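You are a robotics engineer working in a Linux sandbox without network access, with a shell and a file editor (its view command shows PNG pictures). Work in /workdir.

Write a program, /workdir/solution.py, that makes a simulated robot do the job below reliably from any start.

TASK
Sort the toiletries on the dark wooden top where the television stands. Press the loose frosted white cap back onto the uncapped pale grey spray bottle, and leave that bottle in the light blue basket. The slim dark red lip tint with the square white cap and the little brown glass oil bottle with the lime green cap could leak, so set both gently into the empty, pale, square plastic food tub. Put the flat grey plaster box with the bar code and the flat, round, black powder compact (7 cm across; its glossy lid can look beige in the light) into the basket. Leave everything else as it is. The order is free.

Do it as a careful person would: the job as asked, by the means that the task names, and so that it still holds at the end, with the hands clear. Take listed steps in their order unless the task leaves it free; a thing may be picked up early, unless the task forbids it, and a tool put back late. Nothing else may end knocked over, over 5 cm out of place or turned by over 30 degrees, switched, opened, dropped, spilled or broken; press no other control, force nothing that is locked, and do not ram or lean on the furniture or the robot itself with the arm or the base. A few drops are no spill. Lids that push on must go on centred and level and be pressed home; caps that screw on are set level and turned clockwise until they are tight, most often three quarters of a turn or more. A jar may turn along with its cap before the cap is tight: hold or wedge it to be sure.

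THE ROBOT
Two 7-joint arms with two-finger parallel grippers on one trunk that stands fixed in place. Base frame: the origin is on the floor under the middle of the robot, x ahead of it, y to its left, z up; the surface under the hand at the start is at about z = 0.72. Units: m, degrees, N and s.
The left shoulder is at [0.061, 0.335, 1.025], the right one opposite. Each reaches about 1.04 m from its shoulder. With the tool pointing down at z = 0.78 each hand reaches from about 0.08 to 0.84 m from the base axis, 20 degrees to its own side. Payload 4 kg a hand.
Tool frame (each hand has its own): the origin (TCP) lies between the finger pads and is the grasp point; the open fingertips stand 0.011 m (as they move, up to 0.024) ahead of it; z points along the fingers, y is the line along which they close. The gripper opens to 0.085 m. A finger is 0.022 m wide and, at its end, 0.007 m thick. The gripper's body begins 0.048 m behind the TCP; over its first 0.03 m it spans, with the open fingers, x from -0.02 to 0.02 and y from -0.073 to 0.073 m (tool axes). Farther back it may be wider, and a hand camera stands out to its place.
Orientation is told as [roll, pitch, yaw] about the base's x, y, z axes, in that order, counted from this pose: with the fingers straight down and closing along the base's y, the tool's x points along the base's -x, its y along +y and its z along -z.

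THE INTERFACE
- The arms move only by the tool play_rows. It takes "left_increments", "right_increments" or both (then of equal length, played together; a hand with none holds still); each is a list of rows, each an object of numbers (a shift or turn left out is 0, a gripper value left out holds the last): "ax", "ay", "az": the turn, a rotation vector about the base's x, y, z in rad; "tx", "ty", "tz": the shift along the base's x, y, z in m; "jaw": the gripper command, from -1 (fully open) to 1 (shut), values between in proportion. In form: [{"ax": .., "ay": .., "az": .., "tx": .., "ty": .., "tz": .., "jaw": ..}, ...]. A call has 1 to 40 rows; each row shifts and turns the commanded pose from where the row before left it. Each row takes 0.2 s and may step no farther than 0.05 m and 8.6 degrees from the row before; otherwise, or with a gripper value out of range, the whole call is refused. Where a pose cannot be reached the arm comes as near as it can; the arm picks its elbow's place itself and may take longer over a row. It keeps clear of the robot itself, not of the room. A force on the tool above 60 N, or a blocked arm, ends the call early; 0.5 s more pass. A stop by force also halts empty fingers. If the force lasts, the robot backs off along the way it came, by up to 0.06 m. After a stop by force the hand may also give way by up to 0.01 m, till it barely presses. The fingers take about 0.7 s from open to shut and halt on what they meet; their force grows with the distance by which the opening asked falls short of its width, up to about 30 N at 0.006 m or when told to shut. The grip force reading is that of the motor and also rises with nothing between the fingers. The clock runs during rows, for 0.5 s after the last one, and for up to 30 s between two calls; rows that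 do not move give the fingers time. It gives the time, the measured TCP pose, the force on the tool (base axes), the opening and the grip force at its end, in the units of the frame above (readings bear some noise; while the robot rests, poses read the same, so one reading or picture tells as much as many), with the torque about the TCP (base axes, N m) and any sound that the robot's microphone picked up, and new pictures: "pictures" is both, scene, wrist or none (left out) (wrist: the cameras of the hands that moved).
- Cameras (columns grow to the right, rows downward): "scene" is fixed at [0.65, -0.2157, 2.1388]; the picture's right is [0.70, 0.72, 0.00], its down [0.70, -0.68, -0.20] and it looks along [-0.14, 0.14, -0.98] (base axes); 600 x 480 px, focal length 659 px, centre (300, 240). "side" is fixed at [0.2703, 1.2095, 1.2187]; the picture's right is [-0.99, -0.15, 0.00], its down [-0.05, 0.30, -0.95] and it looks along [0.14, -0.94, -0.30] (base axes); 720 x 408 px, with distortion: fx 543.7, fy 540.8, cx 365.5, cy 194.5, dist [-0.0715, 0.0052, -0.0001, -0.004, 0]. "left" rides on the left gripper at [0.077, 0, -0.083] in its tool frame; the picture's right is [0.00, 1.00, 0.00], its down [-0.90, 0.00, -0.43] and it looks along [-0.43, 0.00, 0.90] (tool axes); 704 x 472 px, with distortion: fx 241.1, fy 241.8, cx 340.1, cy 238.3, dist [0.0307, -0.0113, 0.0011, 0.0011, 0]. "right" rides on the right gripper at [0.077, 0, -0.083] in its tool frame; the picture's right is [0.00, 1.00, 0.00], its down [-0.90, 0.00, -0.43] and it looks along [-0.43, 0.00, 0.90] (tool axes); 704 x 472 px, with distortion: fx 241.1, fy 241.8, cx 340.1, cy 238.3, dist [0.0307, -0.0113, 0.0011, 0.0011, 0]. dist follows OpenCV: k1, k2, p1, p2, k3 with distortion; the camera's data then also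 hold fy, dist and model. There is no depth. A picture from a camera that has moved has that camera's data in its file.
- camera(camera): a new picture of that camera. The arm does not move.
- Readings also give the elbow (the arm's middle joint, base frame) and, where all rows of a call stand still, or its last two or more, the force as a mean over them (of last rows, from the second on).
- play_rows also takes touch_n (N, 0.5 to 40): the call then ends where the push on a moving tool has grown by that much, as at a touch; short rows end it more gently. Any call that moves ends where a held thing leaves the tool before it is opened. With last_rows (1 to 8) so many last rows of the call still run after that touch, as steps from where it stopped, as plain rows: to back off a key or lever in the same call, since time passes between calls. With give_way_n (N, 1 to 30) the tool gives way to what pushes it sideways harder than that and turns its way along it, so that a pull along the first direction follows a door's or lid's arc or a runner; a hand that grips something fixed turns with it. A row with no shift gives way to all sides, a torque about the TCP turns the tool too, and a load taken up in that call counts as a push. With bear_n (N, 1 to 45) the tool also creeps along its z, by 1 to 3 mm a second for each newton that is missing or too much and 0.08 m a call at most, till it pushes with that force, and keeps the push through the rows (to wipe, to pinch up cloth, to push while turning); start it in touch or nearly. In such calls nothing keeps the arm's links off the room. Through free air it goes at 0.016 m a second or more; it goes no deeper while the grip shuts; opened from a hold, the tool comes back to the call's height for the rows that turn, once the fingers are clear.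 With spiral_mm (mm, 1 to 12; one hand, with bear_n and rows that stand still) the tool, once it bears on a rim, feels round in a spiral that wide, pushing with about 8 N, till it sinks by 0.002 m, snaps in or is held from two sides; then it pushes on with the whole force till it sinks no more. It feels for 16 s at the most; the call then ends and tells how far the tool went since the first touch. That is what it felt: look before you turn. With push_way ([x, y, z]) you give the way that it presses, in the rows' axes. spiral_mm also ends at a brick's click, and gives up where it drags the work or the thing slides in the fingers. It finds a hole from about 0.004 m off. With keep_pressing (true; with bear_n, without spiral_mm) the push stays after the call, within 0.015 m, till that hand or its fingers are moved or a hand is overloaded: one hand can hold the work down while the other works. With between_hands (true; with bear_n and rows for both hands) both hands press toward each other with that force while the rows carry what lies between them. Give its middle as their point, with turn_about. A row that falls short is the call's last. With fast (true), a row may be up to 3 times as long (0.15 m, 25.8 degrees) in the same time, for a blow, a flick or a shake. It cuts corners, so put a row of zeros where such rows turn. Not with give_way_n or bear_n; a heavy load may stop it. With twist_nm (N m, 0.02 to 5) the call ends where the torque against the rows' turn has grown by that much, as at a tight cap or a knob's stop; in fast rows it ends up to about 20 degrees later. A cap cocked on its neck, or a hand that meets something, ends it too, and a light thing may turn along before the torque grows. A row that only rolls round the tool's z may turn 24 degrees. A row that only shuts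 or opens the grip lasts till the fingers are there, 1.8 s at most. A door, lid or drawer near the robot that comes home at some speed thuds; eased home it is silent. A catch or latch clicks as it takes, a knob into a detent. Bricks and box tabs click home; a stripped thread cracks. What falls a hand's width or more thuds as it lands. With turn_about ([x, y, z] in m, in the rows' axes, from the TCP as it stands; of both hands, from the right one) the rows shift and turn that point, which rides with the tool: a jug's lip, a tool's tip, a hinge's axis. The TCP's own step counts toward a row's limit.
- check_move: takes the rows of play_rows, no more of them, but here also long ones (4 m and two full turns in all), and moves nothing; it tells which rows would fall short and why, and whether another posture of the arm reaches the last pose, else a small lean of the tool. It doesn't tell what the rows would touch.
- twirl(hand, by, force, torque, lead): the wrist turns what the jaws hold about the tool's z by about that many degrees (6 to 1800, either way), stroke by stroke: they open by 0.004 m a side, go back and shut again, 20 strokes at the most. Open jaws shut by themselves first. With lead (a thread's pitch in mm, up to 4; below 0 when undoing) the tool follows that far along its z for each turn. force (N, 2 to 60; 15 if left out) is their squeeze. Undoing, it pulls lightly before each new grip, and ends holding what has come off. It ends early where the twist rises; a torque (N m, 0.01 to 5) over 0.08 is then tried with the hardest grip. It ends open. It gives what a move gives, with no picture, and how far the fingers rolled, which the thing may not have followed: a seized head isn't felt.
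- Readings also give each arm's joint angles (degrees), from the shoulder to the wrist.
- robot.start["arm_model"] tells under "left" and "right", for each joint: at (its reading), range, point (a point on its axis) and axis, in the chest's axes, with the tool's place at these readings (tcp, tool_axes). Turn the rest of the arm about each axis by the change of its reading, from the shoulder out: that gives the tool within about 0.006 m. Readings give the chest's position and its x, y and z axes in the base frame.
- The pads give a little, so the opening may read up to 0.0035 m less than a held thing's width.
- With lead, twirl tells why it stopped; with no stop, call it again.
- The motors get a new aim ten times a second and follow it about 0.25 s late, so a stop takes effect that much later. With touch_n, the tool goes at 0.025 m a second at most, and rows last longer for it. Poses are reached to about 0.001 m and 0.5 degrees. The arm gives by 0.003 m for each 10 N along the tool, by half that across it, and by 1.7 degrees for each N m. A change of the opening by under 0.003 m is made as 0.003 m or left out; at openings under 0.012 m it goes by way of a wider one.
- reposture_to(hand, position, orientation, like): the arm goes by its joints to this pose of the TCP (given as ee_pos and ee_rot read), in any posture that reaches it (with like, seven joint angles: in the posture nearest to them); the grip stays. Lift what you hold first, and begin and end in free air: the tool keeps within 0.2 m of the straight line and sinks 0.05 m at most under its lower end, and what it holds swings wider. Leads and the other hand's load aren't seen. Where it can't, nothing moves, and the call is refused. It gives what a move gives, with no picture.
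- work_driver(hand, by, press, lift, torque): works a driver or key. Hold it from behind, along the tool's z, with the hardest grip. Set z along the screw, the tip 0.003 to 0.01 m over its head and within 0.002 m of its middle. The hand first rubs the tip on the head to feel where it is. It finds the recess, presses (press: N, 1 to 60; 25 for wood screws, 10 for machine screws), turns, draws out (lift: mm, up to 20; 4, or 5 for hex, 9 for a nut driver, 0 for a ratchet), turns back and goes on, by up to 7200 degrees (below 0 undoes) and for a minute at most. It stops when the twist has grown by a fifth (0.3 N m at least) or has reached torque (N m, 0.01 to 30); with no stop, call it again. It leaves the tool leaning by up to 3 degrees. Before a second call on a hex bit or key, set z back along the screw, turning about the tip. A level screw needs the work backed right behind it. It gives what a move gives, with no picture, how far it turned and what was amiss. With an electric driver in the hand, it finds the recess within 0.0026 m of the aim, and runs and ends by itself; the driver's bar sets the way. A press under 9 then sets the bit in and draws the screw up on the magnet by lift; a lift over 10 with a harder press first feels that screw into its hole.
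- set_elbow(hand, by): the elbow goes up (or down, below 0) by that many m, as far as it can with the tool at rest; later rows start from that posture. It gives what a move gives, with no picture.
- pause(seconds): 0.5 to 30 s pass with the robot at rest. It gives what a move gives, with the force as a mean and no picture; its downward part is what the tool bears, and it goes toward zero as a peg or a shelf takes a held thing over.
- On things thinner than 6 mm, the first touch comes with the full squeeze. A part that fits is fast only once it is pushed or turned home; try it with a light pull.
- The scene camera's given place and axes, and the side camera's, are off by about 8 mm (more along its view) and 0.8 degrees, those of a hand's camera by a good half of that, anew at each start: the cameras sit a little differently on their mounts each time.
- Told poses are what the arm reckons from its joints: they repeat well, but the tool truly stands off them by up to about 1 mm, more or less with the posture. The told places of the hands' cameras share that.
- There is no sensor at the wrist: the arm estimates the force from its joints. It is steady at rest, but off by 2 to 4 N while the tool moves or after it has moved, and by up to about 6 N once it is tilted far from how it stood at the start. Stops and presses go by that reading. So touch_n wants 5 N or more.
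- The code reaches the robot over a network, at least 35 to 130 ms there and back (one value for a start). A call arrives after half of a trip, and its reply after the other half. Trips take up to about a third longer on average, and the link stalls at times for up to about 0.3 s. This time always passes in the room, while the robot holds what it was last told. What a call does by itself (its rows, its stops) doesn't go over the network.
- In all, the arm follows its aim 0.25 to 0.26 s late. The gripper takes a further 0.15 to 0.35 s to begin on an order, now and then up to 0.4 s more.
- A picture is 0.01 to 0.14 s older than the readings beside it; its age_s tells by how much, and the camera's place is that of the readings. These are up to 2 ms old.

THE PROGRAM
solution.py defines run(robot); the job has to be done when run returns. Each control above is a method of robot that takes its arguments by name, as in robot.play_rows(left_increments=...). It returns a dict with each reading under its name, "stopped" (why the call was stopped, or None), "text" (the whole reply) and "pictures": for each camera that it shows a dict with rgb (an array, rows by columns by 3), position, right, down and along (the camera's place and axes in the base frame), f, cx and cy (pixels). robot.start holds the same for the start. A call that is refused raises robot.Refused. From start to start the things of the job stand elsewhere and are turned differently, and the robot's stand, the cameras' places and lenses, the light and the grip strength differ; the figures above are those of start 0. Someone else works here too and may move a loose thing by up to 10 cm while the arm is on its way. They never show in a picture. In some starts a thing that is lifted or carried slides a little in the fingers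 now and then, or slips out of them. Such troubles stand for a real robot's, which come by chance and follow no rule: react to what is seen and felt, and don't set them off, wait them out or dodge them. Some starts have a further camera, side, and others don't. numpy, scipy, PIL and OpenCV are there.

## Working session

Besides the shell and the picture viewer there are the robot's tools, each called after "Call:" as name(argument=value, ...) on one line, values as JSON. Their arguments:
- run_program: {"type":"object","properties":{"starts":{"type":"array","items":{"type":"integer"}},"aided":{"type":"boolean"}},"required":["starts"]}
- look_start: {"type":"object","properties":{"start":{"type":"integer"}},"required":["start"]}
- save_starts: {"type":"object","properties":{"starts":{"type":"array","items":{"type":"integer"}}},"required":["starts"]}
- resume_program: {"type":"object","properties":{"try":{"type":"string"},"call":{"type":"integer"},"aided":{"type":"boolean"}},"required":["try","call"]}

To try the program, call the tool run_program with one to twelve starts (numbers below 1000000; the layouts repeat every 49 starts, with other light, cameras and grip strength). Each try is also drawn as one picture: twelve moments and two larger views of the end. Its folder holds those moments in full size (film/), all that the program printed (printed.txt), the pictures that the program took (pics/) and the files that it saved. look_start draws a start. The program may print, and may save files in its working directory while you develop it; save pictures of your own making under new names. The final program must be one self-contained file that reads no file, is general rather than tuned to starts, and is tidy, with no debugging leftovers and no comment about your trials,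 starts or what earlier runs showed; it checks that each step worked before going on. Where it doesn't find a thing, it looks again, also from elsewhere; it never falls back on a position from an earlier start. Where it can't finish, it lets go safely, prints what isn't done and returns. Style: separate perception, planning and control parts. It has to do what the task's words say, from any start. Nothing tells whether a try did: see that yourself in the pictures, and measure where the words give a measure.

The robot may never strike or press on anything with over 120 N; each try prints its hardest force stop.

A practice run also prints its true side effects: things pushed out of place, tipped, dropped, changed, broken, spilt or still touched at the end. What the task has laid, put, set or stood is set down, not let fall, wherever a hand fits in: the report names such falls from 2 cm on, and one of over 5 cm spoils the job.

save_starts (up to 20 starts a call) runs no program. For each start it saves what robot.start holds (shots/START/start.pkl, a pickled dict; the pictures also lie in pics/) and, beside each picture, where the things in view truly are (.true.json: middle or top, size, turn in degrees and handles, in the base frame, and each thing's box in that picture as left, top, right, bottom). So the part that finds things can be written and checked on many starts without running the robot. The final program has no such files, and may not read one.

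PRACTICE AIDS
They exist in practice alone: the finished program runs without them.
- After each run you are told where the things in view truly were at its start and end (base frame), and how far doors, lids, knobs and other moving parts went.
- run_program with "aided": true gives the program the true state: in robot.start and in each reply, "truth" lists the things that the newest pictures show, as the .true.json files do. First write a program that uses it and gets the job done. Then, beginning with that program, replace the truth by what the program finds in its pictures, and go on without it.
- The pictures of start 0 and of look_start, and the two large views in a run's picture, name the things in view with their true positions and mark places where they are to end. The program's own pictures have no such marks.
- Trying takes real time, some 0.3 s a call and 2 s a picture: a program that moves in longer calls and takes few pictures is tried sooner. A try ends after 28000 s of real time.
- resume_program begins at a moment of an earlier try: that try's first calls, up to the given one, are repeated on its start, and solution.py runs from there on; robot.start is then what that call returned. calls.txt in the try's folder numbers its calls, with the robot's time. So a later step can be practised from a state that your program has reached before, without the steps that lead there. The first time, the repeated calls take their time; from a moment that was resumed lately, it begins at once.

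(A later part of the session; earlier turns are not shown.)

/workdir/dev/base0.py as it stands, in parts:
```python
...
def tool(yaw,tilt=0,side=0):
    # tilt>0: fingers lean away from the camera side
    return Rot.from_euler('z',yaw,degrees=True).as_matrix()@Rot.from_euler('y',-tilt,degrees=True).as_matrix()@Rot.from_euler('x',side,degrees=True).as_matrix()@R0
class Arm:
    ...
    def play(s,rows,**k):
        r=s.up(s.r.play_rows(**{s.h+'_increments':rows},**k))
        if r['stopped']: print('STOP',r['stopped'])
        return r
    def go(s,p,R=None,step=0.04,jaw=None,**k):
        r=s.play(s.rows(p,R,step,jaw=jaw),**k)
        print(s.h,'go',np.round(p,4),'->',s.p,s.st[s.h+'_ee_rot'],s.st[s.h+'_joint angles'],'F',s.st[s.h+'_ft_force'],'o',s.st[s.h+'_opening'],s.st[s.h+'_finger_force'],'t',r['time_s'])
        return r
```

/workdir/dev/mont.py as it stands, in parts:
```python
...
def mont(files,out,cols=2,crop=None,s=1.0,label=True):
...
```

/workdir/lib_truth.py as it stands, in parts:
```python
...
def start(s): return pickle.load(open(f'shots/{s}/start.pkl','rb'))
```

View /workdir/pics/m1.png

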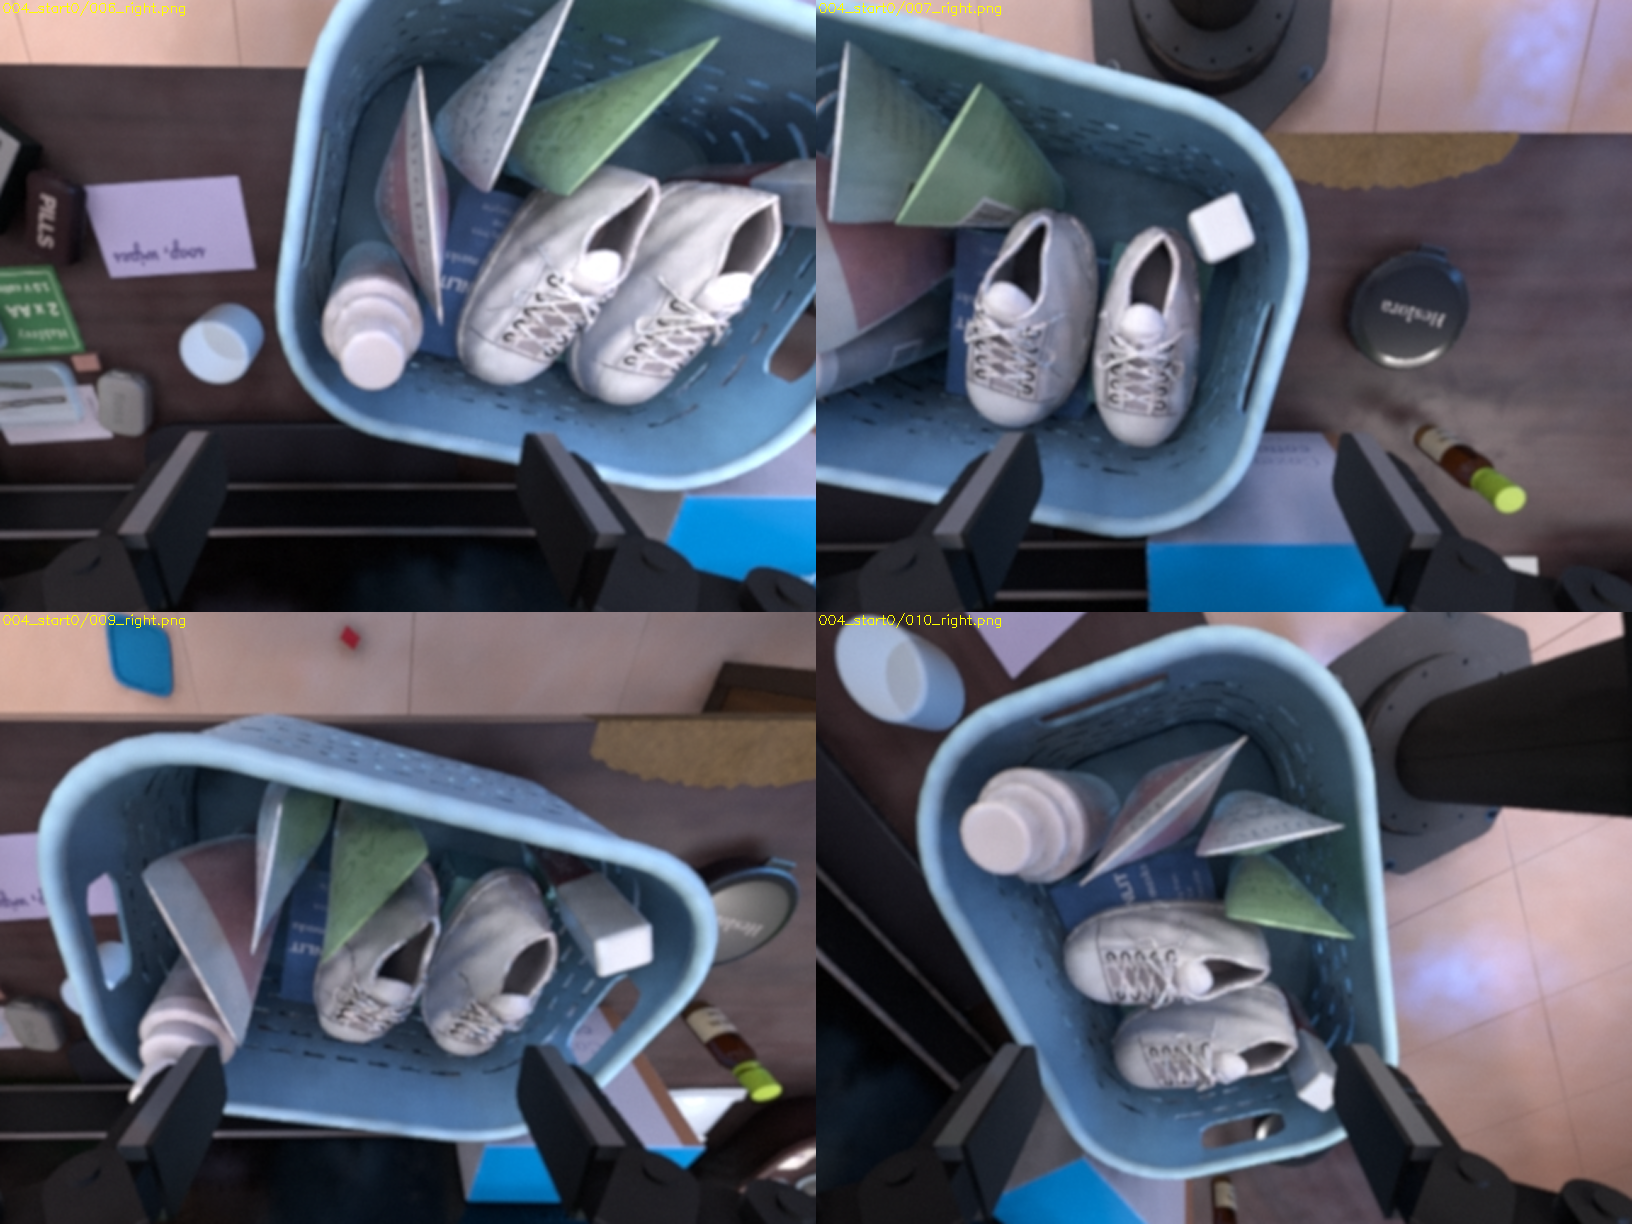

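```bash
cd /workdir; python3 -c "
from dev.mont import *
d='runs/004_start0/pics/'
mont([d+f+'.png' for f in ['011_right','014_right','015_right','019_left','021_left','022_left']],'pics/m1.png',3,(130,40,570,380),1.4)"
```

```text
(no output)
```

View /workdir/pics/m1.png

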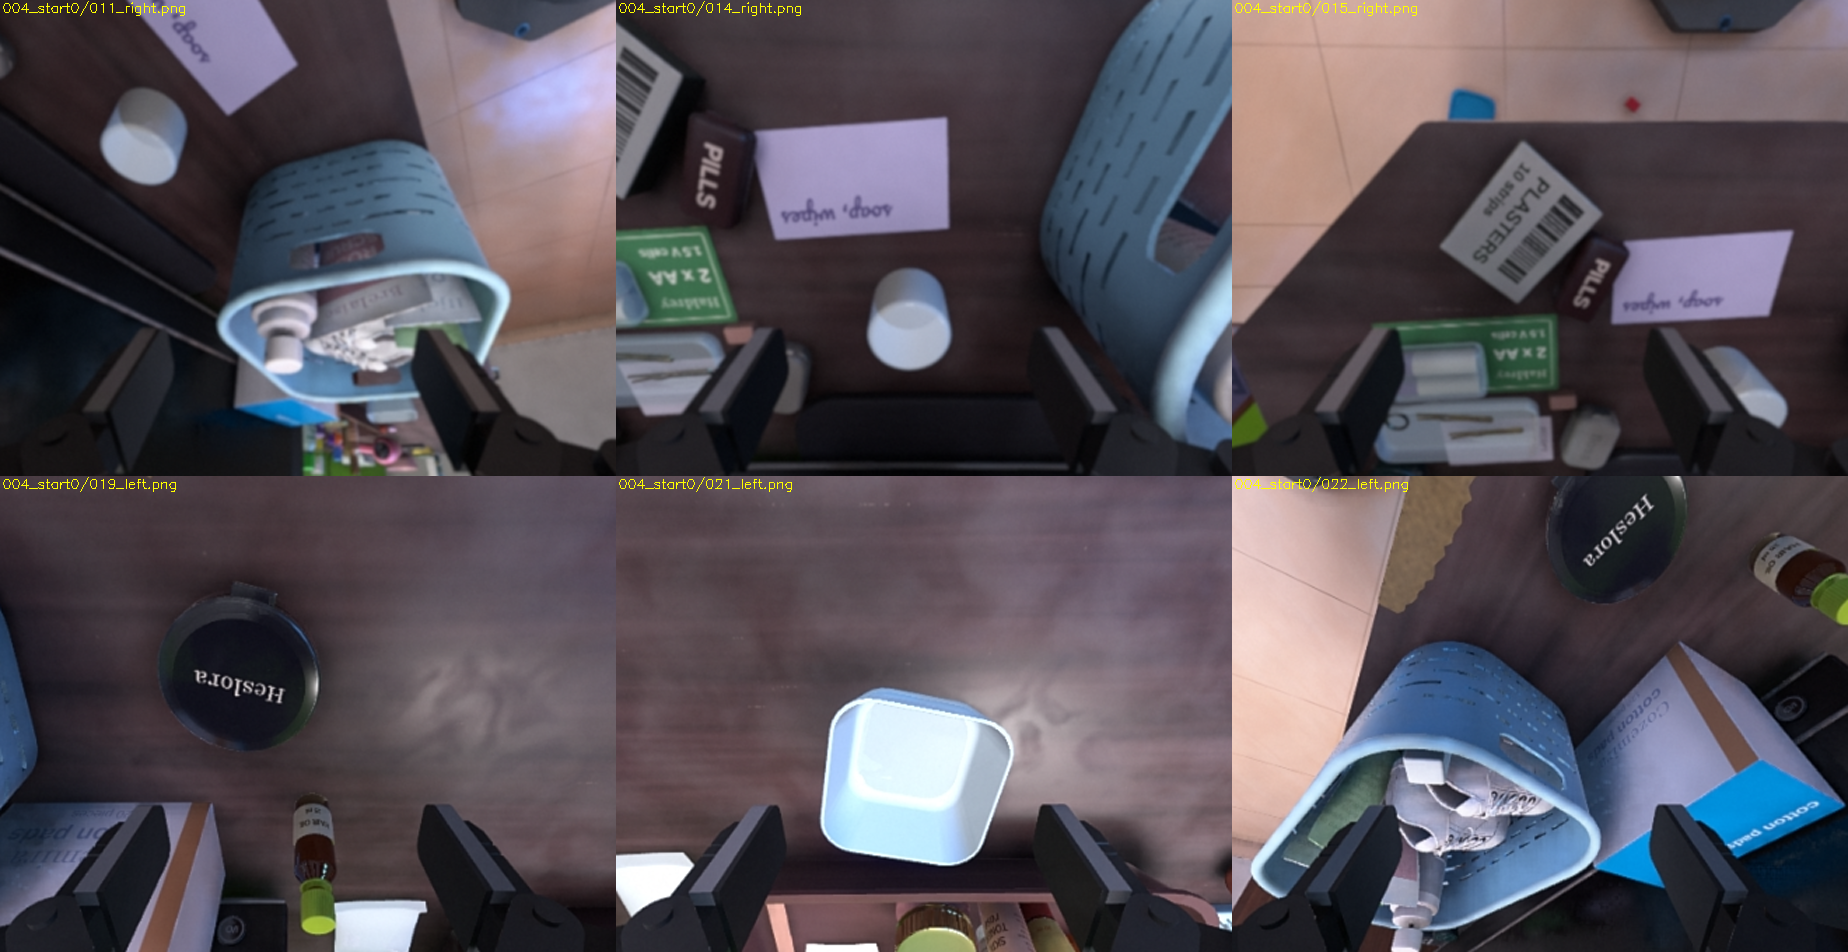

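View /workdir/runs/004_start0/film.png

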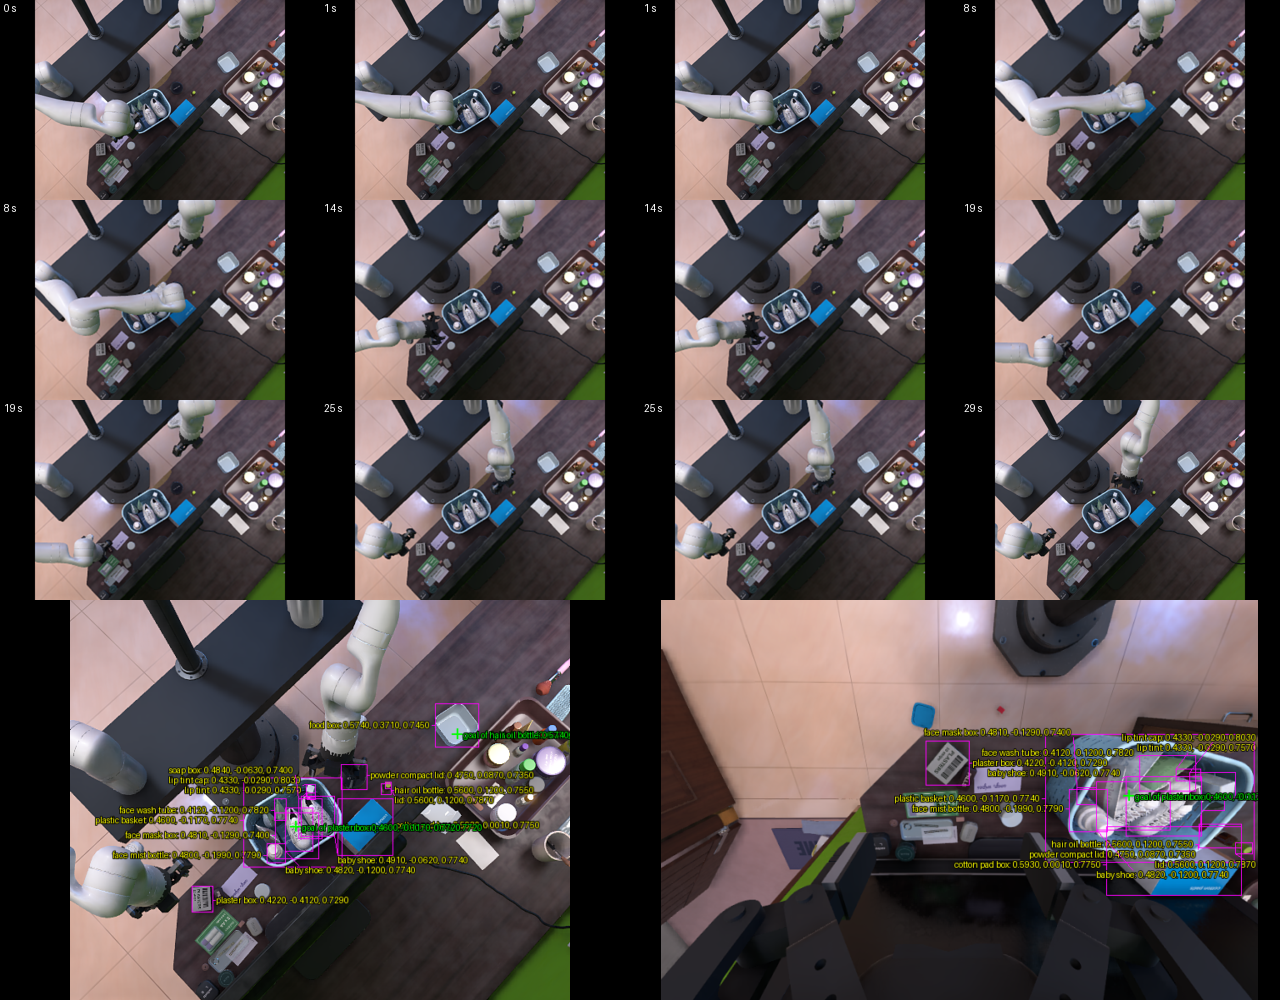

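```bash
cd /workdir; cat >> dev/base0.py <<'E'
def jaw(w): return float(np.clip(1-2*w/0.085,-1,1))
def tr(r,*names):
    for t in r.get('truth',[]):
        if any(t['name']==n for n in names): print('   T',t['name'],t['centre'],t.get('yaw'),t.get('tilt'),t.get('foot_top_z'),t.get('now',''))
def grip(A,w,**k):
    r=A.play([{'jaw':jaw(w)}],**k); print('grip',w,'->',r[A.h+'_opening'],r[A.h+'_finger_force'],r[A.h+'_ft_force'],r['time_s'],[l for l in r['text'].split('\n') if 'sound' in l or 'heard' in l]); return r
def extra(r):
    print('   X',[l for l in r['text'].split('\n') if not l.startswith(('left','right','chest','time'))])
E
cat dev/base0.py > solution.py; cat >> solution.py <<'E'
def run(robot):
    st=dict(robot.start); A=Arm(robot,'right',st); L=Arm(robot,'left',st)
    N=('face mist bottle cap','face mist bottle','face mist bottle button')
    L.go([0.35,0.3,1.1])
    R=tool(72)
    A.go([0.5,-0.30,0.92],R,jaw=jaw(0.06))
    A.go([0.52,-0.29,0.86],R)
    r=A.go([0.52,-0.29,0.755],R,step=0.02,pictures='wrist'); tr(r,*N)
    r=grip(A,0.036); r=grip(A,0.0,pictures='wrist'); tr(r,*N)
    r=A.go([0.52,-0.29,0.91],R,step=0.02,pictures='wrist'); tr(r,*N)
    r=A.go([0.48,-0.199,0.91],R,step=0.02)
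    r=A.go([0.48,-0.199,0.897],R,step=0.02,pictures='wrist'); tr(r,*N)
    r=A.go([0.48,-0.199,0.85],R,step=0.004,touch_n=6,pictures='wrist'); tr(r,*N); extra(r)
    for f in (10,20,30,40):
        r=A.play([{}]*10,bear_n=f,pictures='wrist'); print(f,A.p,r['right_ft_force'],r['right_opening']); tr(r,*N); extra(r)
    r=grip(A,0.055)
    r=A.go([0.48,-0.199,0.92],R,step=0.02,pictures='both'); tr(r,*N)
E
```

```text
(no output)
```

Call:
run_program(starts=[0], aided=true)

```text
start 0: the program ran to its end; ended at 29 s after 16 calls; force stops 0; side effects: face mist button was pressed out of turn; picture: runs/005_start0/film.png
truly, at the start (base frame, m): face mist bottle middle [0.48, -0.199, 0.779], turned 30.0 degrees; lip tint middle [0.433, -0.029, 0.757], turned -65.0 degrees; food box middle [0.574, 0.371, 0.745], turned 168.0 degrees; hair oil bottle middle [0.56, 0.12, 0.755], turned -90.0 degrees; powder compact middle [0.475, 0.087, 0.725], turned -103.0 degrees; plastic basket middle [0.46, -0.117, 0.774], turned -103.0 degrees; plaster box middle [0.422, -0.412, 0.729], turned -40.0 degrees; face mist bottle button middle [0.48, -0.199, 0.848], slid to -0.0 (shut 0.0, open 0.005); television middle [0.676, -0.265, 0.925], turned -90.0 degrees; body scrub tube middle [0.438, -0.18, 0.782], turned -171.0 degrees; day cream tube middle [0.406, -0.153, 0.78], turned 161.0 degrees; baby shoe middle [0.482, -0.12, 0.774]; face wash tube middle [0.412, -0.12, 0.782], turned 140.0 degrees; face mist bottle cap middle [0.52, -0.29, 0.738], turned -90.0 degrees; baby shoe middle [0.491, -0.062, 0.774]; lip tint cap middle [0.433, -0.029, 0.803], turned -65.0 degrees
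truly, at the end (base frame, m): face mist bottle middle [0.481, -0.199, 0.779], turned 30.0 degrees; lip tint middle [0.433, -0.029, 0.757], turned -65.0 degrees; food box middle [0.574, 0.371, 0.745], turned 168.0 degrees; hair oil bottle middle [0.56, 0.12, 0.755], turned -90.0 degrees; powder compact middle [0.475, 0.087, 0.725], turned -103.0 degrees; plastic basket middle [0.46, -0.117, 0.774], turned -103.0 degrees; plaster box middle [0.422, -0.412, 0.729], turned -40.0 degrees; face mist bottle button middle [0.481, -0.199, 0.848], slid to -0.0 (shut 0.0, open 0.005); body scrub tube middle [0.438, -0.18, 0.782], turned -170.0 degrees; baby shoe middle [0.482, -0.12, 0.774]; day cream tube middle [0.406, -0.153, 0.78], turned 161.0 degrees; face wash tube middle [0.412, -0.12, 0.782], turned 140.0 degrees; body scrub tube cap middle [0.438, -0.18, 0.732], turned -170.0 degrees; face mask box middle [0.481, -0.129, 0.74], turned -103.0 degrees; face mist bottle cap middle [0.52, -0.29, 0.738], turned -90.0 degrees; baby shoe middle [0.491, -0.062, 0.774]
truly, parts that move: face mist bottle button slides from 0 (shut) to 5 (open) mm: -0 at the start, -0 to 5 on the way, -0 at the end; pill box lid turns from 0 (shut) to 105 (open) degrees: -0 at the start, -0 to -0 on the way, -0 at the end; floss box lid turns from 0 (shut) to 105 (open) degrees: -0 at the start, -0 to -0 on the way, -0 at the end
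.9, 101.3, 172.2] F [-0.8, 0.2, 0.8] o 0.0 22.2 t 12.0
   T face mist bottle [0.48, -0.199, 0.779] 30.0 0 [0.723, 0.835] 
   T face mist bottle button [0.48, -0.199, 0.848] None None None -0.0
   T face mist bottle cap [0.52, -0.29, 0.738] -90.0 0 [0.72, 0.756] 
STOP stopped in row 6 (right hand): the force on the tool changed by as much as was asked; the commanded pose now lies on the row's line, as far along as the tool got
right go [ 0.48  -0.199  0.85 ] -> [ 0.4803 -0.1989  0.8789] [-0.2, -0.1, 72.0] [-23.4, 76.5, -102.9, 100.7, 74.4, 99.7, 171.8] F [-1.1, -0.3, 1.9] o 0.0 20.1 t 13.9
   T face mist bottle [0.48, -0.199, 0.779] 30.0 0 [0.723, 0.835] 
   T face mist bottle button [0.48, -0.199, 0.848] None None None -0.0
   T face mist bottle cap [0.52, -0.29, 0.738] -90.0 0 [0.72, 0.756] 
   X ["stopped in row 6 (right hand): the force on the tool changed by as much as was asked; the commanded pose now lies on the row's line, as far along as the tool got"]
10 [ 0.4804 -0.1988  0.8787] [-2.1, -0.9, 9.8] 0.0
   T face mist bottle [0.481, -0.199, 0.779] 30.0 0 [0.723, 0.835] 
   T face mist bottle button [0.481, -0.199, 0.848] None None None 0.0001
   T face mist bottle cap [0.52, -0.29, 0.738] -90.0 0 [0.72, 0.756] 
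   X []
20 [ 0.4806 -0.1989  0.876 ] [-2.7, -1.6, 19.8] 0.0
   T face mist bottle [0.481, -0.199, 0.779] 30.0 0 [0.723, 0.835] 
   T face mist bottle button [0.481, -0.199, 0.845] None None None 0.0026
   T face mist bottle cap [0.52, -0.29, 0.738] -90.0 0 [0.72, 0.756] 
   X ['heard: click']
30 [ 0.4814 -0.1986  0.8736] [-4.4, -3.5, 30.5] 0.0
   T face mist bottle [0.481, -0.199, 0.779] 30.0 0 [0.723, 0.835] 
   T face mist bottle button [0.481, -0.199, 0.843] None None None 0.005
   T face mist bottle cap [0.52, -0.29, 0.738] -90.0 0 [0.72, 0.756] 
   X []
40 [ 0.4818 -0.1979  0.8731] [-3.8, -3.6, 40.0] 0.0
   T face mist bottle [0.482, -0.198, 0.779] 30.0 1 [0.723, 0.835] 
   T face mist bottle button [0.482, -0.198, 0.843] None None None 0.005
   T face mist bottle cap [0.52, -0.29, 0.738] -90.0 0 [0.72, 0.756] 
   X []
grip 0.055 -> 0.0557 0.1 [-0.6, -0.5, 1.7] 27.4 []
right go [ 0.48  -0.199  0.92 ] -> [ 0.4775 -0.2018  0.8942] [0.6, 0.2, 72.0] [-23.9, 74.2, -102.8, 99.4, 71.4, 99.7, 173.0] F [-0.5, -1.5, 0.2] o 0.0557 0.0 t 28.6
   T face mist bottle [0.481, -0.199, 0.779] 30.0 0 [0.723, 0.835] 
   T face mist bottle button [0.481, -0.199, 0.848] None None None -0.0
   T face mist bottle cap [0.52, -0.29, 0.738] -90.0 0 [0.72, 0.756]
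```

```bash
cd /workdir; grep -v "^   T" runs/005_start0/printed.txt | head -10 | cut -c1-250
```

```text
left go [0.35 0.3  1.1 ] -> [0.3501 0.3007 1.0999] [-0.1, 0.0, 0.1] [-8.2, -2.6, -12.8, 99.0, -0.7, 83.5, 175.4] F [2.5, -0.4, 0.6] o 0.0852 0.0 t 1.8
right go [ 0.5  -0.3   0.92] -> [ 0.4992 -0.2939  0.9284] [-0.1, -0.1, 66.4] [-30.7, 82.3, -119.1, 96.6, 77.8, 117.5, 175.4] F [0.0, -1.9, 2.0] o 0.0605 0.1 t 4.5
right go [ 0.52 -0.29  0.86] -> [ 0.4991 -0.2923  0.9232] [-0.1, 0.1, 66.3] [-30.6, 82.6, -118.5, 97.0, 78.1, 117.1, 175.2] F [0.0, -1.5, 1.7] o 0.0605 0.1 t 5.3
right go [ 0.52  -0.29   0.755] -> [ 0.5009 -0.2914  0.8947] [-0.2, 0.1, 67.2] [-30.1, 86.8, -118.5, 99.2, 81.7, 117.5, 175.4] F [-0.4, -0.2, 0.7] o 0.0605 0.1 t 6.2
grip 0.036 -> 0.0365 0.1 [-0.4, -0.2, 0.8] 7.4 []
grip 0.0 -> 0.0 22.0 [-0.3, -0.1, 0.7] 8.8 []
right go [ 0.52 -0.29  0.91] -> [ 0.5016 -0.2906  0.8956] [-0.2, 0.1, 67.2] [-30.0, 86.7, -118.4, 98.9, 81.7, 117.5, 175.4] F [-0.4, 0.0, 0.4] o 0.0 22.6 t 9.6
right go [ 0.48  -0.199  0.91 ] -> [ 0.4798 -0.1988  0.9105] [-0.3, 0.0, 72.1] [-23.0, 74.0, -105.5, 98.4, 71.8, 102.4, 172.5] F [-0.4, -1.3, 0.9] o 0.0 22.7 t 11.2
right go [ 0.48  -0.199  0.897] -> [ 0.4805 -0.1991  0.8966] [-0.2, -0.1, 72.0] [-23.2, 75.2, -104.5, 99.4, 72.9, 101.3, 172.2] F [-0.8, 0.2, 0.8] o 0.0 22.2 t 12.0
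STOP stopped in row 6 (right hand): the force on the tool changed by as much as was asked; the commanded pose now lies on the row's line, as far along as the tool got
```

```bash
cd /workdir; cat > dev/base1.py <<'E'
import numpy as np, time, pickle
from scipy.spatial.transform import Rotation as Rot
DOWN=np.diag([-1.,1,-1])
def axes_of(rpy): return Rot.from_euler('xyz',rpy,degrees=True).as_matrix()@DOWN
def rpy_of(R): return Rot.from_matrix(R@DOWN).as_euler('xyz',degrees=True)
def tool(heading,lean=0.):
    h,t=np.radians(heading),np.radians(lean)
    x=np.array([np.cos(t)*np.cos(h),np.cos(t)*np.sin(h),np.sin(t)]); z=np.array([np.sin(t)*np.cos(h),np.sin(t)*np.sin(h),-np.cos(t)])
    return np.c_[x,np.cross(z,x),z]
def unit(v): return v/np.linalg.norm(v,axis=-1,keepdims=True)
def sang(a,b,ax): return np.degrees(np.arctan2(np.sum(np.cross(a,b)*ax,-1),np.sum(a*b,-1)))
def jaw(w): return float(np.clip(1-2*w/0.085,-1,1))
def tr(r,*names):
    for t in r.get('truth',[]):
        if any(t['name']==n for n in names): print('   T',t['name'],t['centre'],t.get('yaw'),t.get('tilt'),t.get('foot_top_z'),t.get('now',''))
def extra(r):
    x=[l for l in r['text'].split('\n') if not l.startswith(('left_','right_','chest','time','left joints','right joints'))]
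    if x: print('   X',x)
class Arm:
    def __init__(s,robot,h,st):
        s.r=robot; s.h=h; s.st=st; s.sync()
        m=robot.start.get('arm_model',{}).get(h)
        s.S=np.array([0.06,0.33 if h=='left' else -0.33,1.0248]); s.sign=1 if h=='left' else -1
    def sync(s): s.cp,s.cR=s.p,s.R
    @property
    def p(s): return np.array(s.st[s.h+'_ee_pos'])
    @property
    def R(s): return axes_of(s.st[s.h+'_ee_rot'])
    @property
    def q(s): return s.st[s.h+'_joint angles']
    def posture(s,p,R):
        z=R[:,2]; d=p-0.3095*z-s.S; r=np.linalg.norm(d); u=d/r
        a=unit(np.cross([0,0,1.],u)); up=np.cross(u,a)
        c=np.clip((0.4208**2+r*r-0.3143**2)/(2*0.4208*r),-1,1)
        e=0.4208*(c*u+np.sqrt(1-c*c)*up); f=unit(d-e); b=unit(np.cross(f,z))
        return r,sang(a,b,f),np.degrees(np.arccos(f@z)),sang(-b,R[:,1],z)
    def rows(s,p,R,step,astep=8):
        za,zb=s.cR[:,2],R[:,2]; ax=np.cross(za,zb); n=np.linalg.norm(ax)
        sw=ax/n*np.arctan2(n,za@zb) if n>1e-9 else np.zeros(3)
        tw=sang(Rot.from_rotvec(sw).apply(s.cR[:,1]),R[:,1],zb)
        want=s.posture(p,R)[3]-s.sign*s.q[6]
        if abs(tw)>1 : tw+=360*np.round((want-tw)/360)
        d=p-s.cp
        n=int(max(1,np.ceil(np.linalg.norm(d)/step),np.ceil(np.hypot(tw,np.degrees(np.linalg.norm(sw)))/astep)))
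        Rs=[Rot.from_rotvec(sw*k/n)*Rot.from_rotvec(za*np.radians(tw)*k/n) for k in range(n+1)]
        return [dict(zip(['tx','ty','tz','ax','ay','az'],map(float,np.r_[d/n,(Rs[k+1]*Rs[k].inv()).as_rotvec()]))) for k in range(n)]
    def play(s,rows,**k):
        r=s.r.play_rows(**{s.h+'_increments':rows},**k); s.st.update(r); extra(r)
        return r
    def show(s,tag): print(s.h[0],tag,'->',s.p,s.st[s.h+'_ee_rot'],np.round(s.q).astype(int),'F',s.st[s.h+'_ft_force'],'o',s.st[s.h+'_opening'],s.st[s.h+'_finger_force'],'t',s.st['time_s'])
    def go(s,p,R=None,step=0.04,w=None,rest=0,**k):
        p=np.array(p,float); R=s.cR if R is None else R
        rows=s.rows(p,R,step)+[{}]*rest
        if w is not None: rows[0]['jaw']=jaw(w)
        while len(rows)>40: s.play(rows[:40]); rows=rows[40:]
        r=s.play(rows,**k)
        s.cp,s.cR=p,R
        s.show('go %s'%np.round(p,4))
        if r['stopped']: s.sync()
        elif np.linalg.norm(s.p-p)>0.005: print('SHORT'); raise SystemExit
        return r
    def grip(s,w,**k):
        r=s.play([{'jaw':jaw(w)}],**k); s.show('grip %.3f'%w); return r
E
cat dev/base1.py > solution.py; cat >> solution.py <<'E'
def run(robot):
    st=dict(robot.start); A=Arm(robot,'right',st); L=Arm(robot,'left',st)
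    N=('face mist bottle cap','face mist bottle','face mist bottle button')
    L.go([0.35,0.3,1.1],tool(-60))
    R=tool(-103)
    A.go([0.45,-0.30,1.0],R,w=0.06)
    A.go([0.52,-0.29,0.86],R)
    r=A.go([0.52,-0.29,0.755],R,step=0.02,pictures='wrist'); tr(r,*N)
    r=A.grip(0.036); r=A.grip(0.0,pictures='wrist'); tr(r,*N)
    assert r['right_opening']>0.03
    r=A.go([0.52,-0.29,0.91],R,step=0.02,pictures='wrist'); tr(r,*N)
    r=A.go([0.48,-0.199,0.91],R,step=0.02)
    r=A.go([0.48,-0.199,0.897],R,step=0.02,pictures='wrist'); tr(r,*N)
    r=A.go([0.48,-0.199,0.85],R,step=0.004,touch_n=6,pictures='wrist'); tr(r,*N)
    for f in (10,20,30,40):
        r=A.play([{}]*10,bear_n=f,pictures='wrist'); A.show('bear %d'%f); tr(r,*N)
    r=A.grip(0.055); A.sync()
    r=A.go([0.48,-0.199,0.92],R,step=0.02,pictures='both'); tr(r,*N)
E
```

```text
(no output)
```

Call:
run_program(starts=[0], aided=true)

```text
start 0: the program ran to its end; ended at 39 s after 16 calls; force stops 0; side effects: none; picture: runs/006_start0/film.png
truly, at the start (base frame, m): face mist bottle middle [0.48, -0.199, 0.779], turned 30.0 degrees; lip tint middle [0.433, -0.029, 0.757], turned -65.0 degrees; food box middle [0.574, 0.371, 0.745], turned 168.0 degrees; hair oil bottle middle [0.56, 0.12, 0.755], turned -90.0 degrees; powder compact middle [0.475, 0.087, 0.725], turned -103.0 degrees; plastic basket middle [0.46, -0.117, 0.774], turned -103.0 degrees; plaster box middle [0.422, -0.412, 0.729], turned -40.0 degrees; face mist bottle button middle [0.48, -0.199, 0.848], slid to -0.0 (shut 0.0, open 0.005); television middle [0.676, -0.265, 0.925], turned -90.0 degrees; body scrub tube middle [0.438, -0.18, 0.782], turned -171.0 degrees; day cream tube middle [0.406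, -0.153, 0.78], turned 161.0 degrees; baby shoe middle [0.482, -0.12, 0.774]; face wash tube middle [0.412, -0.12, 0.782], turned 140.0 degrees; face mist bottle cap middle [0.52, -0.29, 0.738], turned -90.0 degrees; baby shoe middle [0.491, -0.062, 0.774]; lip tint cap middle [0.433, -0.029, 0.803], turned -65.0 degrees
truly, at the end (base frame, m): face mist bottle middle [0.485, -0.199, 0.779], turned 24.0 degrees; food box middle [0.574, 0.371, 0.745], turned 168.0 degrees; hair oil bottle middle [0.56, 0.12, 0.755], turned -90.0 degrees; powder compact middle [0.475, 0.087, 0.725], turned -103.0 degrees; plastic basket middle [0.462, -0.119, 0.774], turned -102.0 degrees; plaster box middle [0.422, -0.412, 0.729], turned -40.0 degrees; face mist bottle button middle [0.485, -0.199, 0.848], slid to -0.0 (shut 0.0, open 0.005); face mist bottle cap middle [0.486, -0.199, 0.844], turned -103.0 degrees; body scrub tube middle [0.441, -0.181, 0.782], turned -163.0 degrees; day cream tube middle [0.408, -0.156, 0.78], turned 162.0 degrees; baby shoe middle [0.484, -0.121, 0.774]; face wash tube middle [0.414, -0.123, 0.782], turned 141.0 degrees; body scrub tube cap middle [0.441, -0.181, 0.732], turned -163.0 degrees; face mask box middle [0.483, -0.131, 0.74], turned -102.0 degrees; baby shoe middle [0.492, -0.064, 0.774]; face wash tube cap middle [0.414, -0.123, 0.732], turned 141.0 degrees
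truly, parts that move: face mist bottle button slides from 0 (shut) to 5 (open) mm: -0 at the start, -0 to -0 on the way, -0 at the end; pill box lid turns from 0 (shut) to 105 (open) degrees: -0 at the start, -0 to -0 on the way, -0 at the end; floss box lid turns from 0 (shut) to 105 (open) degrees: -0 at the start, -0 to -0 on the way, -0 at the end
 101    3   52 -123] F [-0.6, -0.2, 0.9] o 0.0348 27.9 t 22.1
   T face mist bottle [0.48, -0.199, 0.779] 30.0 0 [0.723, 0.835] 
   T face mist bottle cap [0.478, -0.199, 0.88] -91.0 0 [0.862, 0.898] 
   T face mist bottle button [0.48, -0.199, 0.848] None None None -0.0
   X ["stopped in row 9 (right hand): the force on the tool changed by as much as was asked; the commanded pose now lies on the row's line, as far along as the tool got"]
r go [ 0.48  -0.199  0.85 ] -> [ 0.4784 -0.2     0.8716] [0.1, -0.1, 77.0] [  13   30   -5  103    3   48 -123] F [-0.8, -0.6, 1.5] o 0.0389 30.1 t 24.6
   T face mist bottle [0.48, -0.199, 0.779] 30.0 0 [0.723, 0.835] 
   T face mist bottle cap [0.478, -0.199, 0.853] -91.0 0 [0.835, 0.871] 
   T face mist bottle button [0.48, -0.199, 0.848] None None None -0.0
r bear 10 -> [ 0.4788 -0.1997  0.8715] [-0.2, -0.1, 77.0] [  14   29   -5  103    4   48 -123] F [-1.7, -1.2, 9.0] o 0.0389 30.0 t 27.1
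   T face mist bottle [0.481, -0.199, 0.779] 30.0 0 [0.723, 0.835] 
   T face mist bottle cap [0.478, -0.199, 0.853] -91.0 0 [0.835, 0.871] 
   T face mist bottle button [0.481, -0.199, 0.848] None None None -0.0
r bear 20 -> [ 0.4805 -0.1995  0.8711] [-0.7, -0.2, 77.0] [  14   29   -5  103    4   47 -123] F [-3.1, -0.8, 19.5] o 0.0389 29.8 t 29.8
   T face mist bottle [0.481, -0.199, 0.779] 30.0 1 [0.723, 0.835] 
   T face mist bottle cap [0.48, -0.199, 0.853] -91.0 1 [0.834, 0.871] 
   T face mist bottle button [0.482, -0.199, 0.848] None None None -0.0
r bear 30 -> [ 0.4825 -0.1978  0.8607] [-1.3, -0.5, 77.1] [  14   30   -5  104    4   44 -124] F [-1.2, -1.1, 26.7] o 0.0384 29.9 t 32.3
   T face mist bottle [0.483, -0.199, 0.779] 28.0 2 [0.722, 0.836] 
   T face mist bottle cap [0.482, -0.197, 0.852] -96.0 3 [0.833, 0.872] 
   T face mist bottle button [0.484, -0.199, 0.848] None None None -0.0
r bear 40 -> [ 0.4839 -0.1974  0.8472] [-1.4, -0.4, 77.0] [  14   32   -4  105    4   42 -124] F [-3.3, -0.6, 39.4] o 0.0367 30.2 t 34.9
   T face mist bottle [0.483, -0.199, 0.779] 25.0 1 [0.722, 0.836] 
   T face mist bottle button [0.484, -0.2, 0.848] None None None -0.0
   T face mist bottle cap [0.483, -0.198, 0.852] -103.0 2 [0.833, 0.871] 
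r grip 0.055 -> [ 0.4838 -0.1971  0.849 ] [-1.4, -0.5, 77.1] [  15   31   -4  105    4   43 -124] F [-1.0, -0.8, 1.0] o 0.0547 0.1 t 37.4
r go [ 0.48  -0.199  0.92 ] -> [ 0.4743 -0.2019  0.8969] [1.1, 0.4, 77.1] [  14   27   -4  101    2   53 -122] F [-1.2, -1.3, -0.5] o 0.0547 0.0 t 38.7
SHORT
```

```bash
cd /workdir; cat $(ls -d runs/* | tail -1)/printed.txt | head -24 | cut -c1-200
```

```text
l go [0.35 0.3  1.1 ] -> [0.3492 0.301  1.1002] [0.0, -0.2, 120.0] [-1 -3 -6 99  0 84 55] F [1.6, 0.0, 1.0] o 0.0852 0.0 t 3.6
r go [ 0.45 -0.3   1.  ] -> [ 0.4485 -0.3005  1.0018] [0.0, -0.1, 77.0] [   1   14   -4   99    1   67 -108] F [-0.4, -0.2, 1.3] o 0.0605 0.1 t 11.5
r go [ 0.52 -0.29  0.86] -> [ 0.5186 -0.2901  0.8617] [0.1, -0.1, 77.0] [   2   33   -4   99    3   49 -110] F [-1.2, -1.0, 1.3] o 0.0605 0.1 t 12.9
r go [ 0.52  -0.29   0.755] -> [ 0.5184 -0.2906  0.7562] [0.1, 0.0, 77.0] [   3   44   -2  104    3   33 -110] F [-1.0, 0.2, 1.0] o 0.0605 0.0 t 14.7
   T face mist bottle [0.48, -0.199, 0.779] 30.0 0 [0.723, 0.835] 
   T face mist bottle cap [0.52, -0.29, 0.738] -90.0 0 [0.72, 0.756] 
   T face mist bottle button [0.48, -0.199, 0.848] None None None -0.0
r grip 0.036 -> [ 0.5183 -0.2907  0.7566] [0.1, 0.0, 77.0] [   3   44   -2  104    3   33 -110] F [-1.0, 0.2, 1.2] o 0.0372 6.0 t 15.9
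r grip 0.000 -> [ 0.5179 -0.2908  0.7568] [0.1, 0.0, 77.0] [   3   44   -2  104    3   33 -110] F [-1.1, 0.1, 1.1] o 0.0348 27.5 t 17.6
   T face mist bottle [0.48, -0.199, 0.779] 30.0 0 [0.723, 0.835] 
   T face mist bottle cap [0.517, -0.29, 0.738] -91.0 0 [0.72, 0.756] 
   T face mist bottle button [0.48, -0.199, 0.848] None None None -0.0
r go [ 0.52 -0.29  0.91] -> [ 0.518  -0.2908  0.912 ] [0.2, 0.0, 77.0] [   2   28   -4   95    2   56 -110] F [-0.9, -1.0, -0.4] o 0.0348 28.3 t 19.8
   T face mist bottle [0.48, -0.199, 0.779] 30.0 0 [0.723, 0.835] 
   T face mist bottle cap [0.518, -0.29, 0.893] -91.0 0 [0.875, 0.911] 
   T face mist bottle button [0.48, -0.199, 0.848] None None None -0.0
r go [ 0.48  -0.199  0.91 ] -> [ 0.4776 -0.1997  0.9118] [0.0, 0.0, 77.0] [  13   26   -6  100    3   54 -123] F [-0.1, -0.6, 0.7] o 0.0348 27.6 t 21.4
r go [ 0.48  -0.199  0.897] -> [ 0.4785 -0.1996  0.8985] [0.1, -0.1, 77.0] [  13   27   -6  101    3   52 -123] F [-0.6, -0.2, 0.9] o 0.0348 27.9 t 22.1
   T face mist bottle [0.48, -0.199, 0.779] 30.0 0 [0.723, 0.835] 
   T face mist bottle cap [0.478, -0.199, 0.88] -91.0 0 [0.862, 0.898] 
   T face mist bottle button [0.48, -0.199, 0.848] None None None -0.0
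   X ["stopped in row 9 (right hand): the force on the tool changed by as much as was asked; the commanded pose now lies on the row's line, as far along as the tool got"]
r go [ 0.48  -0.199  0.85 ] -> [ 0.4784 -0.2     0.8716] [0.1, -0.1, 77.0] [  13   30   -5  103    3   48 -123] F [-0.8, -0.6, 1.5] o 0.0389 30.1 t 24.6
   T face mist bottle [0.48, -0.199, 0.779] 30.0 0 [0.723, 0.835] 
```

```bash
cd /workdir; ls runs/006_start0/pics/*right.png | tr '\n' ' '; python3 -c "
from dev.mont import *
import glob
fs=sorted(glob.glob('runs/006_start0/pics/*right.png'))[1:]
mont([fs[i] for i in (0,1,3,4,8,9)],'pics/m1.png',3,(240,190,440,400),2.6)"
```

```text
runs/006_start0/pics/000_right.png runs/006_start0/pics/005_right.png runs/006_start0/pics/007_right.png runs/006_start0/pics/009_right.png runs/006_start0/pics/011_right.png runs/006_start0/pics/012_right.png runs/006_start0/pics/014_right.png runs/006_start0/pics/015_right.png runs/006_start0/pics/017_right.png runs/006_start0/pics/018_right.png runs/006_start0/pics/021_right.png 
```

View /workdir/pics/m1.png

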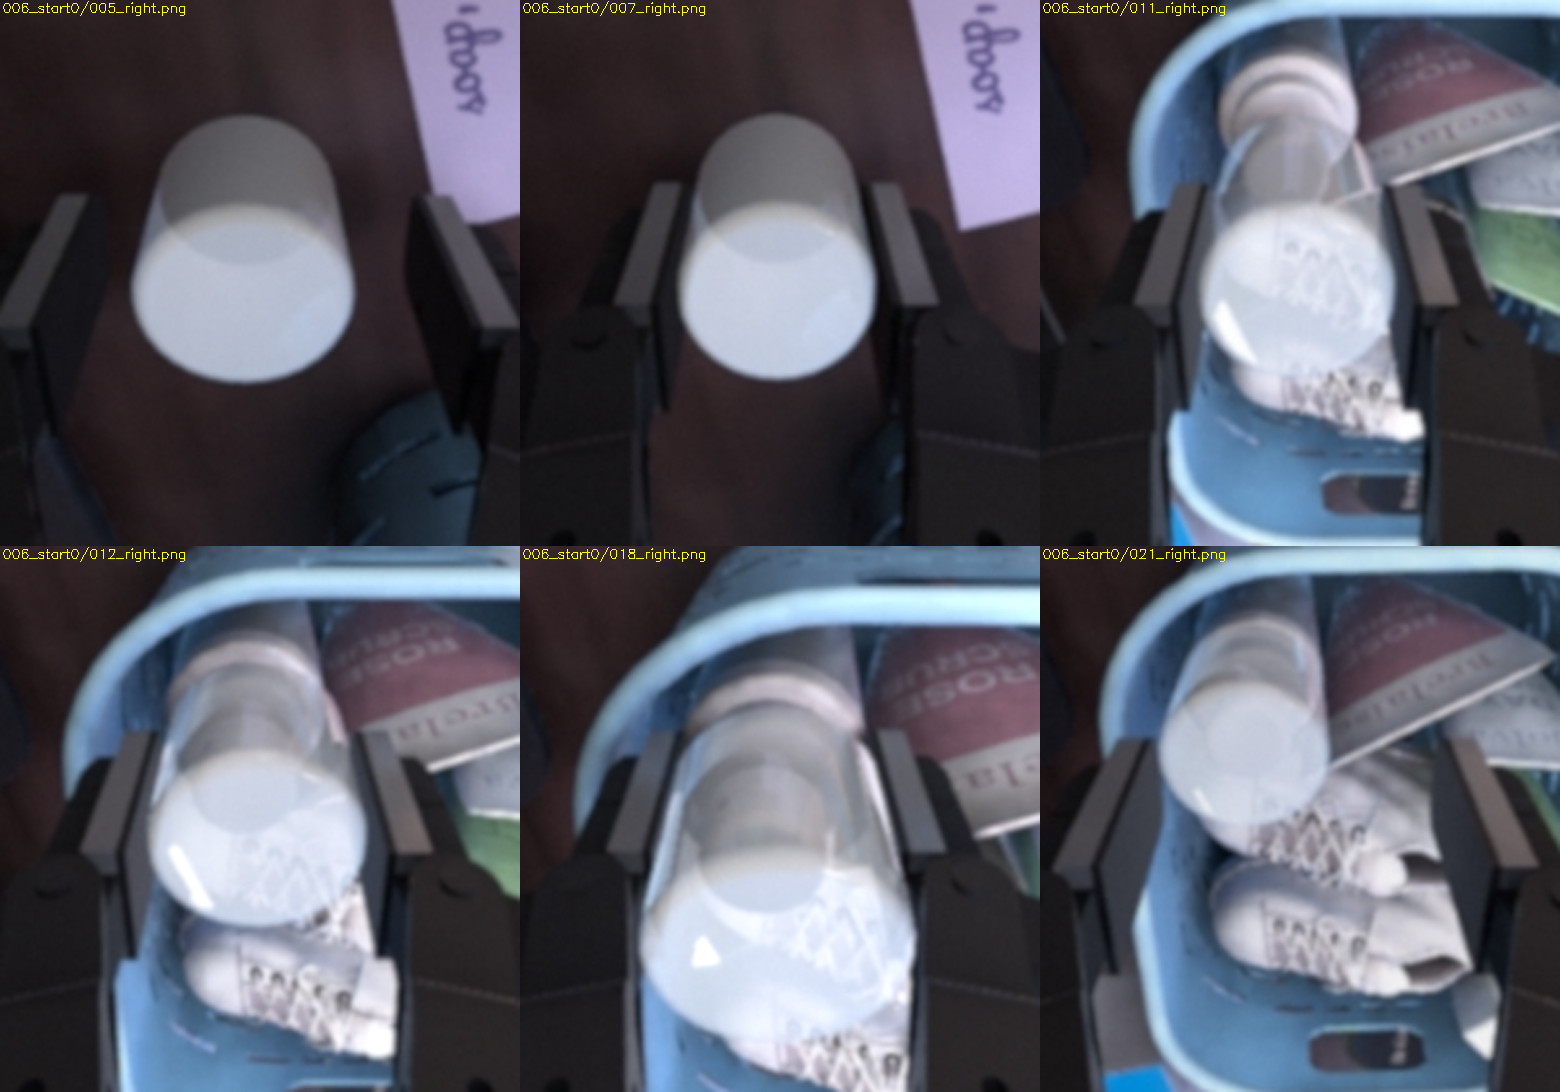

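```bash
cd /workdir; cat dev/base1.py > solution.py; cat >> solution.py <<'E'
def fine(A,p,R,**k):
    A.go(p,R,rest=2); A.sync(); return A.go(p,R,rest=1,**k)
def run(robot):
    st=dict(robot.start); A=Arm(robot,'right',st); L=Arm(robot,'left',st)
    N=('face mist bottle cap','face mist bottle')
    L.go([0.35,0.3,1.1],tool(-60))
    R=tool(-103)
    A.go([0.45,-0.30,1.0],R,w=0.06)
    fine(A,[0.52,-0.29,0.86],R)
    r=A.go([0.52,-0.29,0.760],R,step=0.02)
    r=A.grip(0.036)
    r=A.go([0.52,-0.29,0.915],R,step=0.02)
    r=fine(A,[0.48,-0.199,0.905],R,pictures='wrist'); tr(r,*N)
    r=A.go([0.48,-0.199,0.85],R,step=0.004,touch_n=6,pictures='wrist'); tr(r,*N)
    r=A.grip(0.05)
    r=A.go([0.48,-0.199,0.90],R,step=0.02,pictures='wrist'); tr(r,*N); A.sync()
    A.grip(0.0)
    r=A.go([0.48,-0.199,0.87],R,step=0.002,touch_n=5,pictures='wrist'); tr(r,*N)
    for i in range(8):
        r=A.go(A.cp-[0,0,0.002],R,step=0.002,rest=3,pictures='wrist' if i%2 else 'none') if False else A.play([{'tz':-0.002},{},{},{}],pictures='wrist' if i%2 else 'none'); A.show('push')
        if i%2: tr(r,*N)
    A.play([{'tz':0.02}]*3,pictures='wrist'); A.show('up'); tr(A.st,*N); A.sync()
E
```

```text
(no output)
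```

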